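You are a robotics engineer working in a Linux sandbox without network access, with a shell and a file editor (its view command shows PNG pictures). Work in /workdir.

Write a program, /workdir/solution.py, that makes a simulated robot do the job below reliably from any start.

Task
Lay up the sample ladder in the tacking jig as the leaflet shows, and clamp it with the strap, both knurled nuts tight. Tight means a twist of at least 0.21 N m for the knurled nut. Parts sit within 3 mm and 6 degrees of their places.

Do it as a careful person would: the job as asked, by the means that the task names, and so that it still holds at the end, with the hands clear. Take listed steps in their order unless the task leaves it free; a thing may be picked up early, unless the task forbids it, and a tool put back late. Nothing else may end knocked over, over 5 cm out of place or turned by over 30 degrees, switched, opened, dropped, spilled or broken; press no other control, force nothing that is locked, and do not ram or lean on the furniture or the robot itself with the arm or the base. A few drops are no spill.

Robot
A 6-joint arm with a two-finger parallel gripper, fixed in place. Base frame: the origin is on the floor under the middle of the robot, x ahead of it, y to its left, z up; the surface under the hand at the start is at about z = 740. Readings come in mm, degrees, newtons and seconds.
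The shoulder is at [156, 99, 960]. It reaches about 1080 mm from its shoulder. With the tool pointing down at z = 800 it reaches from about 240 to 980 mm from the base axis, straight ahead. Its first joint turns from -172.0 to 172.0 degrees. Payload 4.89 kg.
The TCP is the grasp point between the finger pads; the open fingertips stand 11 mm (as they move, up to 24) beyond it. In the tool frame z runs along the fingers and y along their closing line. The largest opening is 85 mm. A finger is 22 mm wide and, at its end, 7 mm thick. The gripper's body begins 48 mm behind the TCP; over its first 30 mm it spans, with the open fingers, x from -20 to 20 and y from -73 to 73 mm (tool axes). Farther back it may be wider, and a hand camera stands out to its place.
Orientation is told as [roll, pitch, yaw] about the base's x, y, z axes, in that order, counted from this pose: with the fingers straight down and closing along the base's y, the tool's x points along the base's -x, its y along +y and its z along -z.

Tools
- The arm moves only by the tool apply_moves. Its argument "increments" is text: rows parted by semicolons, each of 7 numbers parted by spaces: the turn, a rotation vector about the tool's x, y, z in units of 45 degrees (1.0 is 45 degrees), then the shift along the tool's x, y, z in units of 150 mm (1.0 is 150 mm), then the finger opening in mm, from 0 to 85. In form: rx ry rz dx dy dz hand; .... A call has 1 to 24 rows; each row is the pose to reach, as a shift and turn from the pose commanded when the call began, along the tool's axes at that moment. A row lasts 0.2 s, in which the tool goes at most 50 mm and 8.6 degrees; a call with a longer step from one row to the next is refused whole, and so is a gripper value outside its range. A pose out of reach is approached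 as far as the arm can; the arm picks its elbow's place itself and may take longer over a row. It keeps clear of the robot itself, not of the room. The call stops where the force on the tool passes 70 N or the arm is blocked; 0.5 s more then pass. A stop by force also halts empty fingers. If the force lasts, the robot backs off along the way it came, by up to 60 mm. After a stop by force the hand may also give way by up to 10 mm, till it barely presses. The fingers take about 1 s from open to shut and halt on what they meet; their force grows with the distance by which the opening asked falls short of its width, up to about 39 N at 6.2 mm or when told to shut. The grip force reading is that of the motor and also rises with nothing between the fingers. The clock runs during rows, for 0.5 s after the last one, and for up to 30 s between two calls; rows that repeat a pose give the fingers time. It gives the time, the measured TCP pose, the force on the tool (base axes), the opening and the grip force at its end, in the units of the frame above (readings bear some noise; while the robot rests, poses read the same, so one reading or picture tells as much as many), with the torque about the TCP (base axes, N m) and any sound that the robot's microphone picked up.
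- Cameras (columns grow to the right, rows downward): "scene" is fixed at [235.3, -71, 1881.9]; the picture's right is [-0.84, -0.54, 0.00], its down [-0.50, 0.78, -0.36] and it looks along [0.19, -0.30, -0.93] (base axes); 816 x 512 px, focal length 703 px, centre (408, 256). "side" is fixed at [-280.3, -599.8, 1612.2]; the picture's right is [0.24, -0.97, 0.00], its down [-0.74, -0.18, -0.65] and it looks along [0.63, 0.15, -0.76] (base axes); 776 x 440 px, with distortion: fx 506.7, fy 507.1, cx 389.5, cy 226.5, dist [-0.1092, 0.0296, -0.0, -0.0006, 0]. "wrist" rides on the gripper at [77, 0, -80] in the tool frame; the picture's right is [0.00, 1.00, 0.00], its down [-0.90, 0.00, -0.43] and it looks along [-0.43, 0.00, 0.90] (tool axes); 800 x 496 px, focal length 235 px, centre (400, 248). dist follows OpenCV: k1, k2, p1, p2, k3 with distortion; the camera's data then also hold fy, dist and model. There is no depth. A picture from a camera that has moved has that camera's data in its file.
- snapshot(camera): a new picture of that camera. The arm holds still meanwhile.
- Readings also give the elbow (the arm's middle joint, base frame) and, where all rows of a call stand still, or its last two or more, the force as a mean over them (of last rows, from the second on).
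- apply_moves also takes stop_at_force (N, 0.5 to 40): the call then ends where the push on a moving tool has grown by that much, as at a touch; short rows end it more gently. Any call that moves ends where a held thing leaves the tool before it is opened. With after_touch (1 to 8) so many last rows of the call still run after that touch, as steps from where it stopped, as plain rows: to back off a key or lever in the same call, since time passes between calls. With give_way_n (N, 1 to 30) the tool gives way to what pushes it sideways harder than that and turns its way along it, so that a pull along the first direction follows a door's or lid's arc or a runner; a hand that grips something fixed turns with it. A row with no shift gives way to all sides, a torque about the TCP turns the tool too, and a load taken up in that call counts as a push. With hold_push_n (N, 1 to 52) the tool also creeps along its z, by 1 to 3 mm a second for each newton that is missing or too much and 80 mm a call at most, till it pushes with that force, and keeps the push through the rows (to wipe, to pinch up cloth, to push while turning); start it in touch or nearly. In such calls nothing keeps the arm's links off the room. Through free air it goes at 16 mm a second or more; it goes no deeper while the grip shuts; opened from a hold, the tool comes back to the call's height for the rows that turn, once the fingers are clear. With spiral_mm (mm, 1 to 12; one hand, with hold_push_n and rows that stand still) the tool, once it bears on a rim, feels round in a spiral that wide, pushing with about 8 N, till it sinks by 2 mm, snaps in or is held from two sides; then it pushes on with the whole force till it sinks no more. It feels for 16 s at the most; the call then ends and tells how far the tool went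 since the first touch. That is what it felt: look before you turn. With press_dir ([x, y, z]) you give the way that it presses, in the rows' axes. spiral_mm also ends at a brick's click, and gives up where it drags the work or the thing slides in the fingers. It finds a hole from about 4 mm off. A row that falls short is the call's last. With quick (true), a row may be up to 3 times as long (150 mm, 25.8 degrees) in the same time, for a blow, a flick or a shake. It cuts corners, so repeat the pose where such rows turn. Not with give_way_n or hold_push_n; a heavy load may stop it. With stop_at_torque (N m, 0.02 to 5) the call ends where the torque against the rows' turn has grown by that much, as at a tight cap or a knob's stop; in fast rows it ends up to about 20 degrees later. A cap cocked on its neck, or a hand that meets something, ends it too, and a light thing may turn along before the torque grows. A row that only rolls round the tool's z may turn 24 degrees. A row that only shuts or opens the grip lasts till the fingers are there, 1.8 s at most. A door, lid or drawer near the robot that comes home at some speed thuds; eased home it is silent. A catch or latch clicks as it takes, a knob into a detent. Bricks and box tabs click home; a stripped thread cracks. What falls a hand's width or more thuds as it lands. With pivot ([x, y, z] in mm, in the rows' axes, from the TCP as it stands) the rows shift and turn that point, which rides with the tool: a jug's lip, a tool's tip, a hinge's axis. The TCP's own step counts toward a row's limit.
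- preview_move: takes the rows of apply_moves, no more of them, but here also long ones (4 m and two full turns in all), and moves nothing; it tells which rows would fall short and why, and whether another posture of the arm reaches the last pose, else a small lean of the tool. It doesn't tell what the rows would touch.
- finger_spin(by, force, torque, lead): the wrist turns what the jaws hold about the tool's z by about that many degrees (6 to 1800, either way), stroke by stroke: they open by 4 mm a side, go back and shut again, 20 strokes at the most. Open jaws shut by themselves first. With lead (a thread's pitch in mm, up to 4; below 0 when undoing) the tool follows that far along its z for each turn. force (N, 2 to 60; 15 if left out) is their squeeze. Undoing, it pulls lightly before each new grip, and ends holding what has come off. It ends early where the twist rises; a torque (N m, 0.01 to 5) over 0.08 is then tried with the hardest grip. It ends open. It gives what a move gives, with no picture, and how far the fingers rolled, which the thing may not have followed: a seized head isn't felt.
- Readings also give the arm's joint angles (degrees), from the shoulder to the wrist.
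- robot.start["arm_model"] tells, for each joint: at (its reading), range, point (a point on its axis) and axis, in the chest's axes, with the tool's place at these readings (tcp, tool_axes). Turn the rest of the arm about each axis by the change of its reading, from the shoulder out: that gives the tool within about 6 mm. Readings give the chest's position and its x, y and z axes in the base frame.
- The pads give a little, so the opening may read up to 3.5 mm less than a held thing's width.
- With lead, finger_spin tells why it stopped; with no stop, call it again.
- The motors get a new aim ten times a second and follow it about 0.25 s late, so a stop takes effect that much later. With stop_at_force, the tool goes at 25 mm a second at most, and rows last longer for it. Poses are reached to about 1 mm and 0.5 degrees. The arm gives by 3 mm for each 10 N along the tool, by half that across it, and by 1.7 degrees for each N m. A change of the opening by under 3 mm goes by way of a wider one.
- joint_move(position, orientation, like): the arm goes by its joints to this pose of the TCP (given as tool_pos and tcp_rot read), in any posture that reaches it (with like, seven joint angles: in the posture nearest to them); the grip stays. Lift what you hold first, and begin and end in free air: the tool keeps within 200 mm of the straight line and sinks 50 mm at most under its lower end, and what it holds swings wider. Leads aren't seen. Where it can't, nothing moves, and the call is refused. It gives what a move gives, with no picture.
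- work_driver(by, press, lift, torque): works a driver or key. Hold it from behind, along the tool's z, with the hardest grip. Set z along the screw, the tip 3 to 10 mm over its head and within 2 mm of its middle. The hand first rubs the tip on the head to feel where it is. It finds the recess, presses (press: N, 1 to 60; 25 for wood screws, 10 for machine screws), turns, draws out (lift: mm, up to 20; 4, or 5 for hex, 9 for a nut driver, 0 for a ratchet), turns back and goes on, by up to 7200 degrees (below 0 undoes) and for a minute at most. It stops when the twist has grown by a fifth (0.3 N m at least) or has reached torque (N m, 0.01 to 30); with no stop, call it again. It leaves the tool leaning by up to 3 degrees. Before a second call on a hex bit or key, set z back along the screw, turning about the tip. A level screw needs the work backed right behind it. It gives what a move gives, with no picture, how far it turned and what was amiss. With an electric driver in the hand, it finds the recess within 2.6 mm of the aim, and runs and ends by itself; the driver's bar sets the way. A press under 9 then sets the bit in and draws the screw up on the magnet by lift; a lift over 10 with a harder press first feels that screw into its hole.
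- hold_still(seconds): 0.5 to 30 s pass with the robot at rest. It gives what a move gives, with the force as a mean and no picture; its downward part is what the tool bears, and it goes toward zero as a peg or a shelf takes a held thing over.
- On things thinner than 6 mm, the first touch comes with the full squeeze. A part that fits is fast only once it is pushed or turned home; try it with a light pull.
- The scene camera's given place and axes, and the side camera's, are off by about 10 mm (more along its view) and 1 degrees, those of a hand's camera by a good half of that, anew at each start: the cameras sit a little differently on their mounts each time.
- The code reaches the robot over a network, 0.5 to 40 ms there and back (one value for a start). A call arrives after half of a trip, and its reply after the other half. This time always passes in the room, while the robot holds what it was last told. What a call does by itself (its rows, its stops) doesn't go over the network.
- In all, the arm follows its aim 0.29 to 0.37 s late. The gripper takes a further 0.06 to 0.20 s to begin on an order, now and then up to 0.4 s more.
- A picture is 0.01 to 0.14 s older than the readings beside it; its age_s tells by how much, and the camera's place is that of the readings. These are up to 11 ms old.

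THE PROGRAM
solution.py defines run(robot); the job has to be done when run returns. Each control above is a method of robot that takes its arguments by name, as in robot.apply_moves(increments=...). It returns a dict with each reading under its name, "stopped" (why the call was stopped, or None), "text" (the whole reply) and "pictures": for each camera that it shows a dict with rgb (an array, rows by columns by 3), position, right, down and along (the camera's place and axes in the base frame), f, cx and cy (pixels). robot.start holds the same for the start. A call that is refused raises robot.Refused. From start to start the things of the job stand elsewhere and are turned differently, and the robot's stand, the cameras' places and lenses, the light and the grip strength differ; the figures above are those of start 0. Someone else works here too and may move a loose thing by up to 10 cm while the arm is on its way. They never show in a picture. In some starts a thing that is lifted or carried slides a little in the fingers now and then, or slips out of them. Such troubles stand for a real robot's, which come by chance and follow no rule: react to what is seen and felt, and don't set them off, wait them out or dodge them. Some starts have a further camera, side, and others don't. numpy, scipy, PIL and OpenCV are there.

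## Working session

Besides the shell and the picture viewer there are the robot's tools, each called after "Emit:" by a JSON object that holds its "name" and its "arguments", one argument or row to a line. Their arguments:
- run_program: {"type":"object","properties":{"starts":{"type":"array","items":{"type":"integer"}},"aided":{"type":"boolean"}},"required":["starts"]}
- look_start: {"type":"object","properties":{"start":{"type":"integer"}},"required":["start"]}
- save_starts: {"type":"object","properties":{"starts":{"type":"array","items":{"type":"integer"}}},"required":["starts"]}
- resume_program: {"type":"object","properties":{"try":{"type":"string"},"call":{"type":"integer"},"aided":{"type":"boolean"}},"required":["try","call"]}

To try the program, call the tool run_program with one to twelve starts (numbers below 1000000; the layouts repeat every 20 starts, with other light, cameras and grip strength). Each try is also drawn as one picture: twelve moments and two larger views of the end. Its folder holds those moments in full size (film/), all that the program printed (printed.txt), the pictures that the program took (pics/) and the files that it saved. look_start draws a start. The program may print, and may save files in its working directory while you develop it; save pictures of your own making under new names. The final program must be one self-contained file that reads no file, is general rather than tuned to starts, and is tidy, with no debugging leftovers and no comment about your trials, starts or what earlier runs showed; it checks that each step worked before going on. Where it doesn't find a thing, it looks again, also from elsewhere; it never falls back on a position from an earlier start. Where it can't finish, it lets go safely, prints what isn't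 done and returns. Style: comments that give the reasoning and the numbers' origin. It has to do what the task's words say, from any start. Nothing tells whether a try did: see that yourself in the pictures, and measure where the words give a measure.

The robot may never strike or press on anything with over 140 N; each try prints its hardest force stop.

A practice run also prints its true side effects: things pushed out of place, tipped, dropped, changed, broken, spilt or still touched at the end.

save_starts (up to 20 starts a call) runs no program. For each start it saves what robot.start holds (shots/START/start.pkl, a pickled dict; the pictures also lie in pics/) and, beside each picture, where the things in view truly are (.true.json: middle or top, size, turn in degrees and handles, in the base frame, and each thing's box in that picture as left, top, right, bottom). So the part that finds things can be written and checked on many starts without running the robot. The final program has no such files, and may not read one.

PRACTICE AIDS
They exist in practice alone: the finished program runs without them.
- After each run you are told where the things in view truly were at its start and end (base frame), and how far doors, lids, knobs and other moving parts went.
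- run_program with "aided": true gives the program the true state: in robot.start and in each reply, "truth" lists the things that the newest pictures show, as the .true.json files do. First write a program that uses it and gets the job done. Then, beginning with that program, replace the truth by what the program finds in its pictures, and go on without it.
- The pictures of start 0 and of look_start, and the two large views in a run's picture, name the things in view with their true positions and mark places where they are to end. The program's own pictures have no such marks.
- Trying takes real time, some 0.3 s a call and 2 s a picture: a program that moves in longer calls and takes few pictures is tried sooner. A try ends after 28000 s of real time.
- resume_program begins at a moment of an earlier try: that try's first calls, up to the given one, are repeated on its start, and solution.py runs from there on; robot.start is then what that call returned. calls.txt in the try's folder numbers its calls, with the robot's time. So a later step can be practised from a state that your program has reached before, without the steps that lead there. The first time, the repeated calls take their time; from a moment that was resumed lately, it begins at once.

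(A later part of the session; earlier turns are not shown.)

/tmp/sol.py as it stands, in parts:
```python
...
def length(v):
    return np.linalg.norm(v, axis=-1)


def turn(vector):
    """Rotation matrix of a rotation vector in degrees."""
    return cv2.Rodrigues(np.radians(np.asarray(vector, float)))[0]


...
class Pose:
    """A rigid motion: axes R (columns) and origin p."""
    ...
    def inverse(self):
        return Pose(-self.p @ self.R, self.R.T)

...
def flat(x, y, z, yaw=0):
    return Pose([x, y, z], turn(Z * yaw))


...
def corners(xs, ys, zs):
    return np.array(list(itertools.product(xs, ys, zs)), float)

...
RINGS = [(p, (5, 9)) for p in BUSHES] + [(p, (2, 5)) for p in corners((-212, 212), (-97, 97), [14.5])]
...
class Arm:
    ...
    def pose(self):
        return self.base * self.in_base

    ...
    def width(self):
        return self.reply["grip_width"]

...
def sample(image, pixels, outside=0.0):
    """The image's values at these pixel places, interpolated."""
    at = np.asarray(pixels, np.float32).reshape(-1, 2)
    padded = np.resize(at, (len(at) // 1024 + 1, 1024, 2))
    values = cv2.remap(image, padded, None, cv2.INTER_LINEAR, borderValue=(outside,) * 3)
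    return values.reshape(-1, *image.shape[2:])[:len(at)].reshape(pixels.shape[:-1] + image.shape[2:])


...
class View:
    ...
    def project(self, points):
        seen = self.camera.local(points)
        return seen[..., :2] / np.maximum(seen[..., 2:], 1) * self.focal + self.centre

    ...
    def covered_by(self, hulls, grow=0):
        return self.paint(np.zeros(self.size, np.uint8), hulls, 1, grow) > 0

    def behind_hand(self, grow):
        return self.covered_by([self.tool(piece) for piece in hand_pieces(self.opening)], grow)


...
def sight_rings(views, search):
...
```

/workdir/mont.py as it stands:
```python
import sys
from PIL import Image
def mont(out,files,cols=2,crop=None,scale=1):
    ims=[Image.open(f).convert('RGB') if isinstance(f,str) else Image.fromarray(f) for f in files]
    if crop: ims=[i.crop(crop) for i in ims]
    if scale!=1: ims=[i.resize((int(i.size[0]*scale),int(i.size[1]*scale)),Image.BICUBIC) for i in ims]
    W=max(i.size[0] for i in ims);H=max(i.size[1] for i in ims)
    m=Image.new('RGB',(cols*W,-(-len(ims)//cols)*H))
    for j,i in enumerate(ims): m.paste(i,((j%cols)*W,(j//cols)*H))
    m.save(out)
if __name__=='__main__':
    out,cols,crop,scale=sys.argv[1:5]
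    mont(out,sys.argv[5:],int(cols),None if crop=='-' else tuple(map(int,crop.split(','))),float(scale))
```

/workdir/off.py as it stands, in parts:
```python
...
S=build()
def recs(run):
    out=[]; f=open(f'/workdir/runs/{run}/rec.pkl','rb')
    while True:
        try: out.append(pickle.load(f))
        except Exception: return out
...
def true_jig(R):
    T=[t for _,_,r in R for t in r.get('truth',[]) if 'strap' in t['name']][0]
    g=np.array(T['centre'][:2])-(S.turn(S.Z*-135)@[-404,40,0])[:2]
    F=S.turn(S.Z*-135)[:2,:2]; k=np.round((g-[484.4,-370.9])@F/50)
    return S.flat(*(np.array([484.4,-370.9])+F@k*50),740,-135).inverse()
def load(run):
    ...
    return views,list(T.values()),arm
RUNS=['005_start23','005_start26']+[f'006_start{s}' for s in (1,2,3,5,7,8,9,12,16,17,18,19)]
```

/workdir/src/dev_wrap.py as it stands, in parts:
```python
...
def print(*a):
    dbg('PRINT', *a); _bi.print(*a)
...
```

```bash
cd /workdir && cat > t8.py <<'E'
from off import *
acc={}
for r in RUNS:
    views,T,arm=load(r); e=(true_jig(recs(r))*arm.base.inverse())
    sg=S.sight_rings([v for v in views if S.length(v.tool.p[:2])<330],2)
    for i,(c,_) in enumerate(S.RINGS):
        L=[(v,p) for v,cc,p in sg if cc is c]
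        if len(L)<5: continue
        f=S.least_squares(lambda x:np.ravel([v.project(x)-p for v,p in L]),c,loss='cauchy',f_scale=.3)
        acc.setdefault(i,[]).append(e(f.x)-c)
for i in acc: print(S.RINGS[i][0],np.mean(acc[i],0).round(2).tolist(),np.std(acc[i],0).round(2).tolist())
ims=[]
for r in ['006_start2','006_start9','006_start18','006_start16']:
    views,T,arm=load(r)
    for v in (views[8],):
        L=np.log(cv2.GaussianBlur(v.rgb.astype(np.float32),(0,0),.6)+4)
        u,w=L[...,0]-L[...,1],L[...,1]-L[...,2]
        m=v.covered_by([S.corners((-590,590),(-205,-120),[0])])
        print(r,np.median(u[m]),np.median(w[m]),np.median(v.rgb[m],0),u[m].std(),w[m].std())
        u-=np.median(u[m]); w-=np.median(w[m])
        g=lambda a:np.repeat(np.clip(128+a*350,0,255).astype(np.uint8)[...,None],3,2)
        im=v.rgb.copy(); im[v.behind_hand(0)&~cv2.erode(v.behind_hand(0).astype(np.uint8),None).astype(bool)]=(255,0,255)
        ims+=[im,g(u),g(w)]
mont('/tmp/m.png',ims,3,None,.72)
E
python3 t8.py
```

```text
[-197.1   45.3   23. ] [-0.07, -0.07, 0.52] [0.16, 0.22, 0.19]
[197.1  45.3  23. ] [0.02, 0.03, 0.39] [0.13, 0.25, 0.2]
[-179.3  -53.1   23. ] [0.05, -0.0, 0.57] [0.13, 0.23, 0.2]
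[179.3 -53.1  23. ] [-0.01, 0.06, 0.51] [0.14, 0.26, 0.2]
[-212.   -97.    14.5] [0.01, -0.1, 0.42] [0.12, 0.21, 0.17]
[-212.    97.    14.5] [-0.06, -0.06, 0.31] [0.16, 0.25, 0.19]
[212.  -97.   14.5] [0.16, 0.04, 0.42] [0.13, 0.27, 0.23]
[212.   97.   14.5] [0.05, 0.05, 0.37] [0.13, 0.25, 0.18]
006_start2 0.055994987 0.1903162 [186. 175. 144.] 0.013454372 0.036080025
006_start9 0.057734728 0.2332356 [139. 130. 102.] 0.011598597 0.03594812
006_start18 0.050269127 0.23339891 [116. 109.  86.] 0.013713334 0.03709936
006_start16 0.026413918 0.20548296 [160. 155. 125.] 0.011725363 0.034319106
```

View /tmp/m.png

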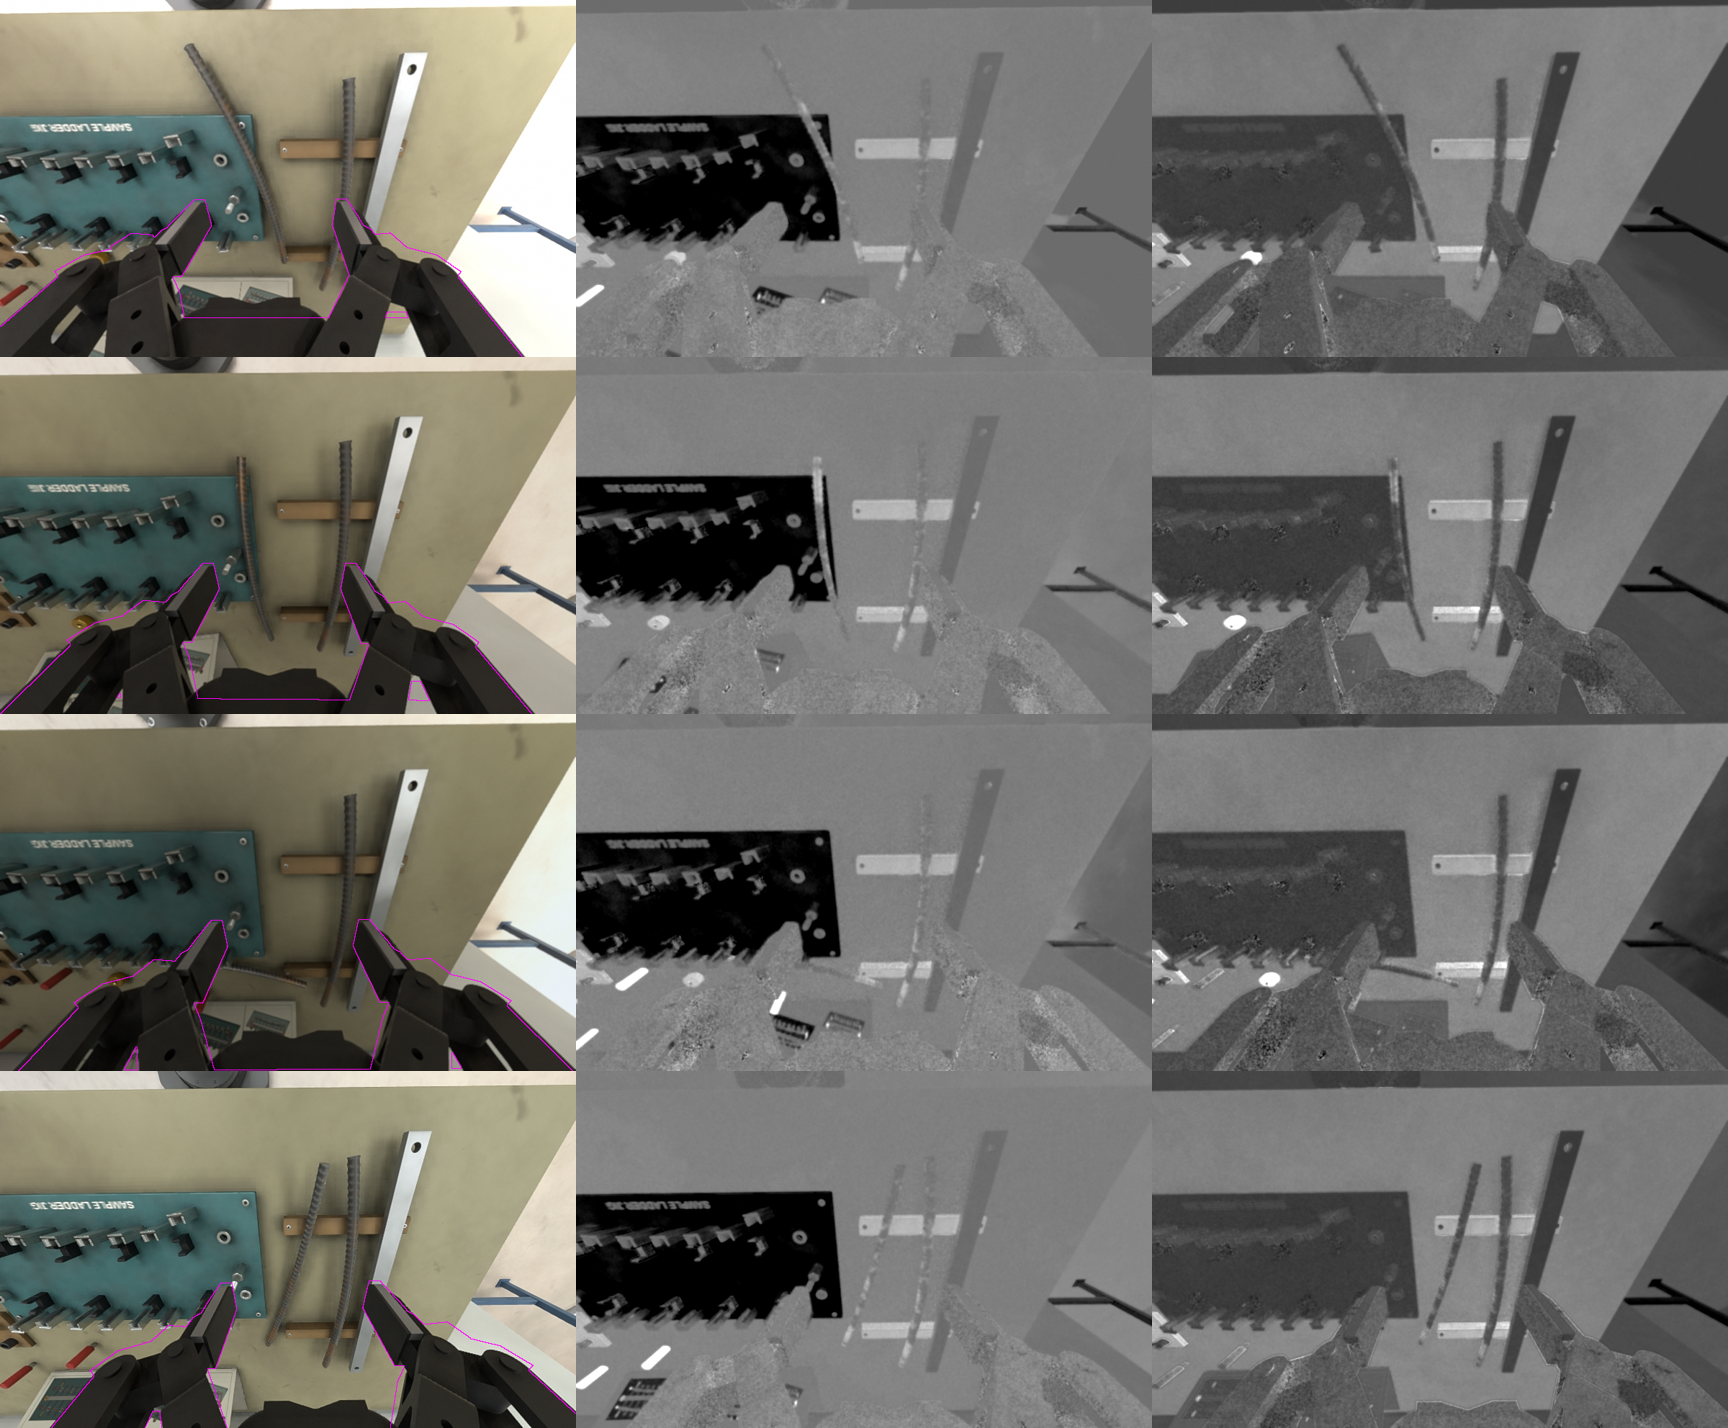

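```bash
cd /workdir && cat > src/b_model.py <<'E'


def circle(radius, z, count=16):
    around = np.arange(count) * 2 * np.pi / count
    return np.column_stack([radius * np.cos(around), radius * np.sin(around), np.full(count, z)])


def drum(radius, low, high, count=16):
    return np.vstack([circle(radius, low, count), circle(radius, high, count)])


def corners(xs, ys, zs):
    return np.array(list(itertools.product(xs, ys, zs)), float)


# ------------------------------------------------- the workplace and its parts
#
# All sizes are in mm and were measured in calibrated pictures. Solids are lists
# of convex pieces, each given by its corners. The work frame lies on the bench
# top under the middle of the jig's plate, x to the right and y away from the
# robot; where that is, and where the loose parts are, is found anew each time.

def on_arc(radius, degrees, z):
    """A frame on the ladder's arc, whose centre lies 986 mm in front of the jig's."""
    return flat(0, -986, z, -degrees) * Pose([0, radius, 0])


SHORT_ANGLES, LONG_ANGLES = (-6.25, -3.75, -1.25, 1.25, 3.75, 6.25), (-8.75, 8.75)
BUSHES = [on_arc(r, side * a, 23.5).p for side in (-1, 1) for r, a in ((950, 10.88), (1050, 10.82))]
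SCREWS = corners((-212, 212), (-97, 97), [15])
STUDS = corners((-195, 195), [0], [0])
STUD_TOP = 67
RINGS = [(p, (5, 9)) for p in BUSHES] + [(p, (2, 5)) for p in SCREWS]

BENCH_X, BENCH_Y = (-597, 597), (-212, 485)
PLATE = corners((-222, 222), (-107, 107), (0, 12))
RACK = corners((295, 405), (-172, 76), (0, 6))
WOOD = ([RACK, corners((256, 444), (96, 185), (0, 8))]
        + [corners((x - 5, x + 5), (-172, 76), (0, 24)) for x in (300, 400)]  # the rack's combs
        + [corners((-429, -261), (y - 11, y + 11), (0, 18)) for y in (-65, 145)])  # battens
FITTINGS = ([p + drum(9, -11.5, 0) for p in BUSHES] + [p + drum(5, -3, 0) for p in SCREWS]
            + [p + piece for p in STUDS for piece in (drum(8, 12, 40), drum(4, 40, STUD_TOP))]
            + [on_arc(r, a, 0)(corners((-5, 5), (-13, 13), (12, 36)))  # saddles
               for r in (950, 1050) for a in (-7.5, -2.5, 2.5, 7.5)]
            + [on_arc(1000 + side * out, a, 0)(corners((-8.5, 8.5), (-6.5, 6.5), (12, 46)))  # pockets
               for out, angles in ((73.5, SHORT_ANGLES), (88.5, LONG_ANGLES))
               for a in angles for side in (-1, 1)]
            + [drum(9, 8, 19) + [x, 164, 0] for x in (278, 326, 374, 422)]  # the board's sockets
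            + [drum(4, 8, 23) + [x, 116, 0] for x in (278, 326)])  # and its pegs
LETTERING = corners((-75, 75), (-103, -89), [12])
WALL = corners((-900, 900), (505, 800), (0, 1500))

ALONG_X = Pose(R=turn(Y * 90))  # lays a drum along x


class Kind:
    """A sort of part. Its longest way is x, and its origin lies in its middle.

    body: the pieces that show its colour; extra: further pieces.
    core, halo: points inside it, and points just beside it, for the search.
    axis: it is gripped across this way, as a round thing of the given width.
    """

    def __init__(self, name, colour, axis, width, body, core, halo, flips, extra=()):
        self.name, self.colour, self.axis, self.width = name, colour, axis, width
        self.body, self.pieces = body, body + list(extra)
        self.core, self.halo = core, halo
        self.flips = [np.eye(3)] + [turn(180 * about) for about in flips]
        self.points = np.vstack(self.pieces)
        self.half = np.vstack(body)[:, 0].max()
        self.is_long = self.half > 50


def bar(name, colour, half, width, bend=0.0):
    """A round bar with the given curvature, which bulges toward +y."""
    def spine(along):
        return np.outer(along, X) - np.outer(np.square(along), Y) * bend / 2

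    stations = np.linspace(-half, half, int(half / 12) + 1)
    rings = [p + ALONG_X(circle(width / 2, 0)) @ turn(-Z * np.degrees(p[0] * bend)).T for p in spine(stations)]
    core = spine(np.linspace(3 - half, half - 3, 41))
    beyond = spine(np.outer([-1, 1], half + np.arange(3, 9)).ravel())
    halo = np.vstack([beyond] + [core[::2] + side * Y * (width / 2 + 4) for side in (-1, 1)])
    body = [np.vstack(pair) for pair in zip(rings, rings[1:])]
    return Kind(name, colour, X, width, body, core, halo, [Y])


def disc(name, colour, width, height):
    return Kind(name, colour, Z, width, [drum(width / 2, -height / 2, height / 2, 32)],
                drum(width / 2 - 3, -height / 4, height / 4, 12), circle(width / 2 + 4, 0), [X])


# A pin is a red body with a steel tip toward -x.
PIN = Kind("stop pin", "red", X, 16, [ALONG_X(drum(8, -18, 18, 24))], ALONG_X(drum(5, -15, 15, 8)),
           np.vstack([ALONG_X(drum(12, -9, 9, 8)), corners((-22, 22), (-3, 3), [0])]), [],
           extra=[ALONG_X(drum(5, -28.7, -18))])
THICK = bar("thick curved bar", "steel", 187.7, 14, 1 / 1042)
THIN = bar("thin curved bar", "steel", 169.9, 12, 1 / 942)
SHORT = bar("short cross bar", "steel", 75, 8)
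LONG = bar("long end bar", "steel or yellow", 90, 8)
STRAP = Kind("strap", "steel", X, 24, [corners((x, x + 30), (-12, 12), (-5, 5)) for x in range(-210, 210, 30)],
             corners(np.linspace(-206, 206, 21), (-8, 8), [0]),
             np.vstack([corners(np.linspace(-200, 200, 15), (-17, 17), [0]),
                        corners((-215, 215), (-8, -4, 0, 4, 8), [0])]), [X, Y, Z])
WASHER = disc("washer", "steel", 23, 4)
NUT = disc("knurled nut", "yellow", 29, 14)
LEAFLET = Kind("leaflet", "paper", Z, 0,
               [np.array([(x, y, z) for x in (-217, 217) for y, z in ((0, 0), (170, 0), (145, 272))])],
               corners(np.linspace(-210, 210, 15), (6, 20, 50), [0]),
               np.vstack([corners(np.linspace(-210, 210, 15), (-6, -20), [0]),
                          corners((-240, -225, 225, 240), (4, 10, 16), [0])]), [])

# The places in the leaflet's order. Within a step they go from left to right, so
# that the cross bars, which come from the right, don't pass over laid ones.
PLACES = ([(PIN, Pose(p + 18 * Z, turn(-Y * 90))) for p in BUSHES]
          + [(THICK, on_arc(1050, 0, 31)), (THIN, on_arc(950, 0, 32))]
          + [(kind, on_arc(1000, a, 42) * flat(0, 0, 0, 90))
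             for kind, angles in ((SHORT, SHORT_ANGLES), (LONG, LONG_ANGLES)) for a in angles]
          + [(STRAP, flat(0, 0, 51))]
          + [(kind, Pose(p + z * Z)) for kind, z in ((WASHER, 58), (NUT, 67)) for p in STUDS])


class Part:
    def __init__(self, kind, pose):
        self.kind, self.pose = kind, pose

    @property
    def pieces(self):
        return [self.pose(piece) for piece in self.kind.pieces]


def fingertip(opening):
    """How far the fingertips stand beyond the TCP: they swing on 57.5 mm links (11 to 24 mm)."""
    return np.sqrt(57.5 ** 2 - (opening / 2 - 5.6) ** 2) - 33.2


def hand_pieces(opening):
    """Convex pieces of the fingers and the palm, in the tool frame."""
    h, t = opening / 2, fingertip(opening)
    ky, kz = (np.interp(opening, [0, 40, 85], knuckle) for knuckle in ([55.5, 61.5, 62], [-64, -75, -88]))
    sections = [(11, [(h, t), (h + 7, t), (h + 8, t - 19), (h, t - 37.5), (h + 8, t - 37.5)]),
                (7.5, [(h + 7, t - 17), (h + 13, t - 24), (h + 14, t - 40), (h + 7, t - 40)]),
                (13.5, [(h + 8, t - 37), (h + 29, t - 45), (h + 32, t - 52), (h + 8, t - 52)]),
                (19.5, [(h + 2, t - 40), (h + 12, t - 39), (h + 14, t - 46), (20, -78), (7, -78)]),
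                (11, [(h + 19, t - 50), (h + 32, t - 50), (ky + 7, kz + 4), (ky - 7, kz - 7)])]
    pieces = [np.array([(x, side * y, z) for x in (-half, half) for y, z in section])
              for half, section in sections for side in (-1, 1)]
    return pieces + [np.vstack([corners((-30, 30), (-22, 22), [-52]), drum(40, -66, -90, 8)])]


class Relief:
    """The height of what stands on the bench, on a grid of 1 mm."""

    CORNER, SHAPE = np.array([-800, -400]), (1000, 1600)

    def __init__(self, pieces, ground=None):
        heights = ground.maps[0].copy() if ground else np.zeros(self.SHAPE, np.float32)
        for piece in pieces:
            at = np.clip(piece[:, :2] - self.CORNER, 0, self.SHAPE[::-1])
            (left, top), (right, bottom) = at.min(0).astype(int), at.max(0).astype(int) + 2
            window = heights[top:bottom, left:right]
            if window.size:
                outline = cv2.convexHull(np.round((at - [left, top]) * 8).astype(np.int32))
                top_face = cv2.fillConvexPoly(np.zeros_like(window), outline, piece[:, 2].max(), shift=3)
                np.maximum(window, top_face, out=window)
        self.maps = {0: heights}

    def gaps(self, points, margin=0):
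        """How high the points are over everything within margin mm sideways of them."""
        if margin not in self.maps:
            shape = cv2.MORPH_ELLIPSE if margin < 8 else cv2.MORPH_RECT
            self.maps[margin] = cv2.dilate(self.maps[0], cv2.getStructuringElement(shape, (2 * margin + 1,) * 2))
        col, row = (np.clip(points[..., i] - self.CORNER[i] + 0.5, 0, self.SHAPE[1 - i] - 1) for i in (0, 1))
        return points[..., 2] - self.maps[margin][row.astype(int), col.astype(int)]
E
cat > t9.py <<'E'
from off import *
def edges(im,m,c):
    m=m.astype(np.uint8); im[(cv2.dilate(m,None)-m)>0]=c
views,T,arm=load('006_start12'); ims=[]
for v in (views[4],views[14]):
    im=v.rgb.copy()
    edges(im,v.behind_hand(0),(255,0,255)); edges(im,v.covered_by(S.FITTINGS+[S.LETTERING]),(255,255,0)); edges(im,v.covered_by(S.WOOD+[S.PLATE]),(0,255,0))
    edges(im,v.covered_by([S.corners(S.BENCH_X,S.BENCH_Y,[0])]),(0,0,255)); ims.append(im)
views,T,arm=load('005_start23')
for v in views[-3::2]:
    im=(255*(v.rgb/255)**.7).astype(np.uint8); edges(im,v.behind_hand(0),(255,0,255)); ims.append(im)
mont('/tmp/m.png',ims,2,None,1.1)
E
rm runs/*/cal.pkl; python3 t9.py
```

```text
006_start12 38 67 [0.08, -0.34, -0.09] -0.025
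005_start23 39 67 [-0.05, -0.04, 0.07] -0.011
```

View /tmp/m.png

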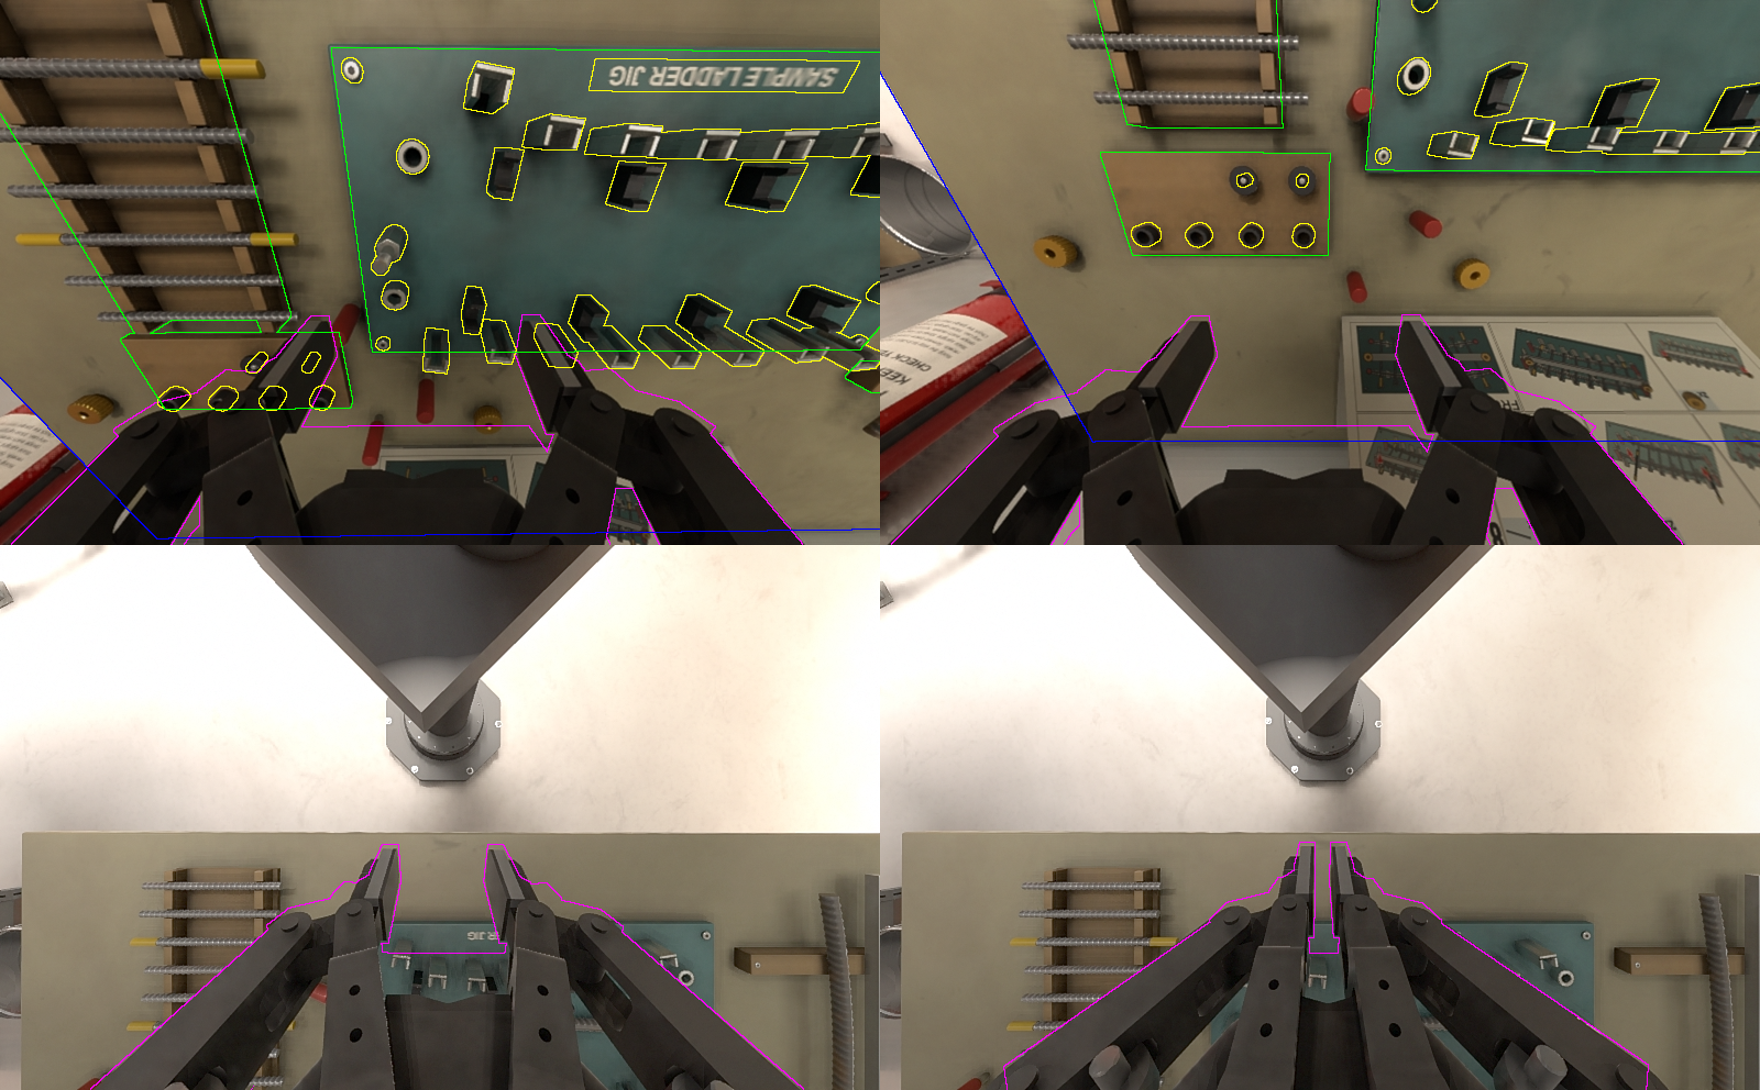

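```bash
cd /workdir && sed -i 's/corners((-30, 30), (-22, 22), \[-52\])/corners((-30, 30), (-22, 22), [-57])/' src/b_model.py && cat > t10.py <<'E'
from off import *
import io,contextlib
spots={'bFL':(-500,-170,0),'bFM':(0,-170,0),'bFR':(520,-170,0),'bBL':(-450,300,0),'bBM':(0,150,0),'bBR':(400,420,0),'teal':(0,10,12),'board':(400,125,8),'rack':(350,-48,6),'strap':(-404,40,28),'wash':(334,116,21),'tip':(428,-1.5,24)}
for r in RUNS[::2]:
    with contextlib.redirect_stdout(io.StringIO()): views,T,arm=load(r)
    acc={k:[] for k in spots}
    for v in views:
        L=np.log(cv2.GaussianBlur(v.rgb.astype(np.float32),(0,0),1)+4); m=np.float32(v.behind_hand(8))
        for k,p in spots.items():
            px=v.project(np.array([p],float))
            if sample:=S.sample(m,px,1)[0]==0 and S.length(v.camera.p-p)<450:
                c=S.sample(L,px)[0]; acc[k].append([c[0]-c[1],c[1]-c[2],np.exp(c[1])/100])
    print(r[4:],' '.join('%s %d,%d,%d'%(k,*(100*np.median(a,0))) for k,a in acc.items() if a), '| sd',(100*np.std(acc['bFM'],0)),(100*np.std(acc['bBM'],0)))
E
python3 t10.py
```

```text
start23 bFL 8,26,136 bFM 11,25,105 bFR 10,22,165 bBL 10,27,108 bBM 10,28,105 bBR 11,28,87 teal -18,8,55 board 25,37,92 rack 25,38,70 strap 4,7,145 wash 9,8,60 tip 21,80,136 | sd [ 0.8  1.7 22.9] [ 0.4  0.4 12.3]
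start1 bFL 3,18,105 bFM 6,20,103 bFR 5,18,122 bBL 5,23,79 bBM 4,24,94 bBR 7,25,74 teal -34,2,82 board 26,34,46 rack 21,37,71 strap -1,1,140 wash 2,2,49 tip 18,104,134 | sd [ 0.5  2.3 14.4] [ 1.9  5.8 15.5]
start3 bFL 4,17,178 bFM 5,19,136 bFR 5,19,133 bBL 4,20,142 bBM 5,22,120 bBR 5,22,106 teal -16,2,73 board 21,33,104 rack 21,34,69 strap 0,0,184 wash 1,1,54 tip 16,91,157 | sd [0.3 0.6 3.1] [2.3 7.4 7.4]
start7 bFL 7,22,171 bFM 10,23,124 bFR 10,22,139 bBL 9,25,118 bBM 9,26,112 bBR 9,27,82 teal -33,3,97 board 25,37,106 rack 25,38,67 strap 2,3,149 wash 4,4,50 tip 20,104,157 | sd [0.4 0.6 5.3] [ 2.   5.5 12. ]
start9 bFL 5,21,164 bFM 7,22,129 bFR 6,22,146 bBL 7,24,122 bBM 6,25,111 bBR 6,26,84 teal -33,3,100 board 21,36,108 rack 22,37,59 strap 0,3,159 wash 7,9,54 tip 18,101,154 | sd [ 0.5  1.  12.8] [ 1.8  5.6 10.7]
start16 bFL 2,19,170 bFM 4,20,145 bFR 3,20,156 bBL 3,22,143 bBM 3,23,128 bBR 3,22,101 teal -39,0,117 board 19,34,117 rack 19,33,81 strap -2,0,168 wash 0,2,59 tip 15,93,179 | sd [0.4 0.6 7.4] [1.9 5.9 8.2]
start18 bFL 4,23,132 bFM 6,22,105 bFR 6,21,130 bBL 5,25,83 bBM 5,25,98 bBR 6,26,69 teal -35,4,73 board 20,34,94 rack 22,39,57 strap -1,3,144 wash 2,5,48 tip 19,107,129 | sd [0.5 1.4 9.2] [ 1.9  5.4 10.7]
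```

```bash
cd /workdir && python3 mont.py /tmp/m.png 3 100,0,700,400 0.95 runs/004_start0/{n1a,w1c,n0c,pin1c,bar7c,strapc}.png
```

```text
(no output)
```

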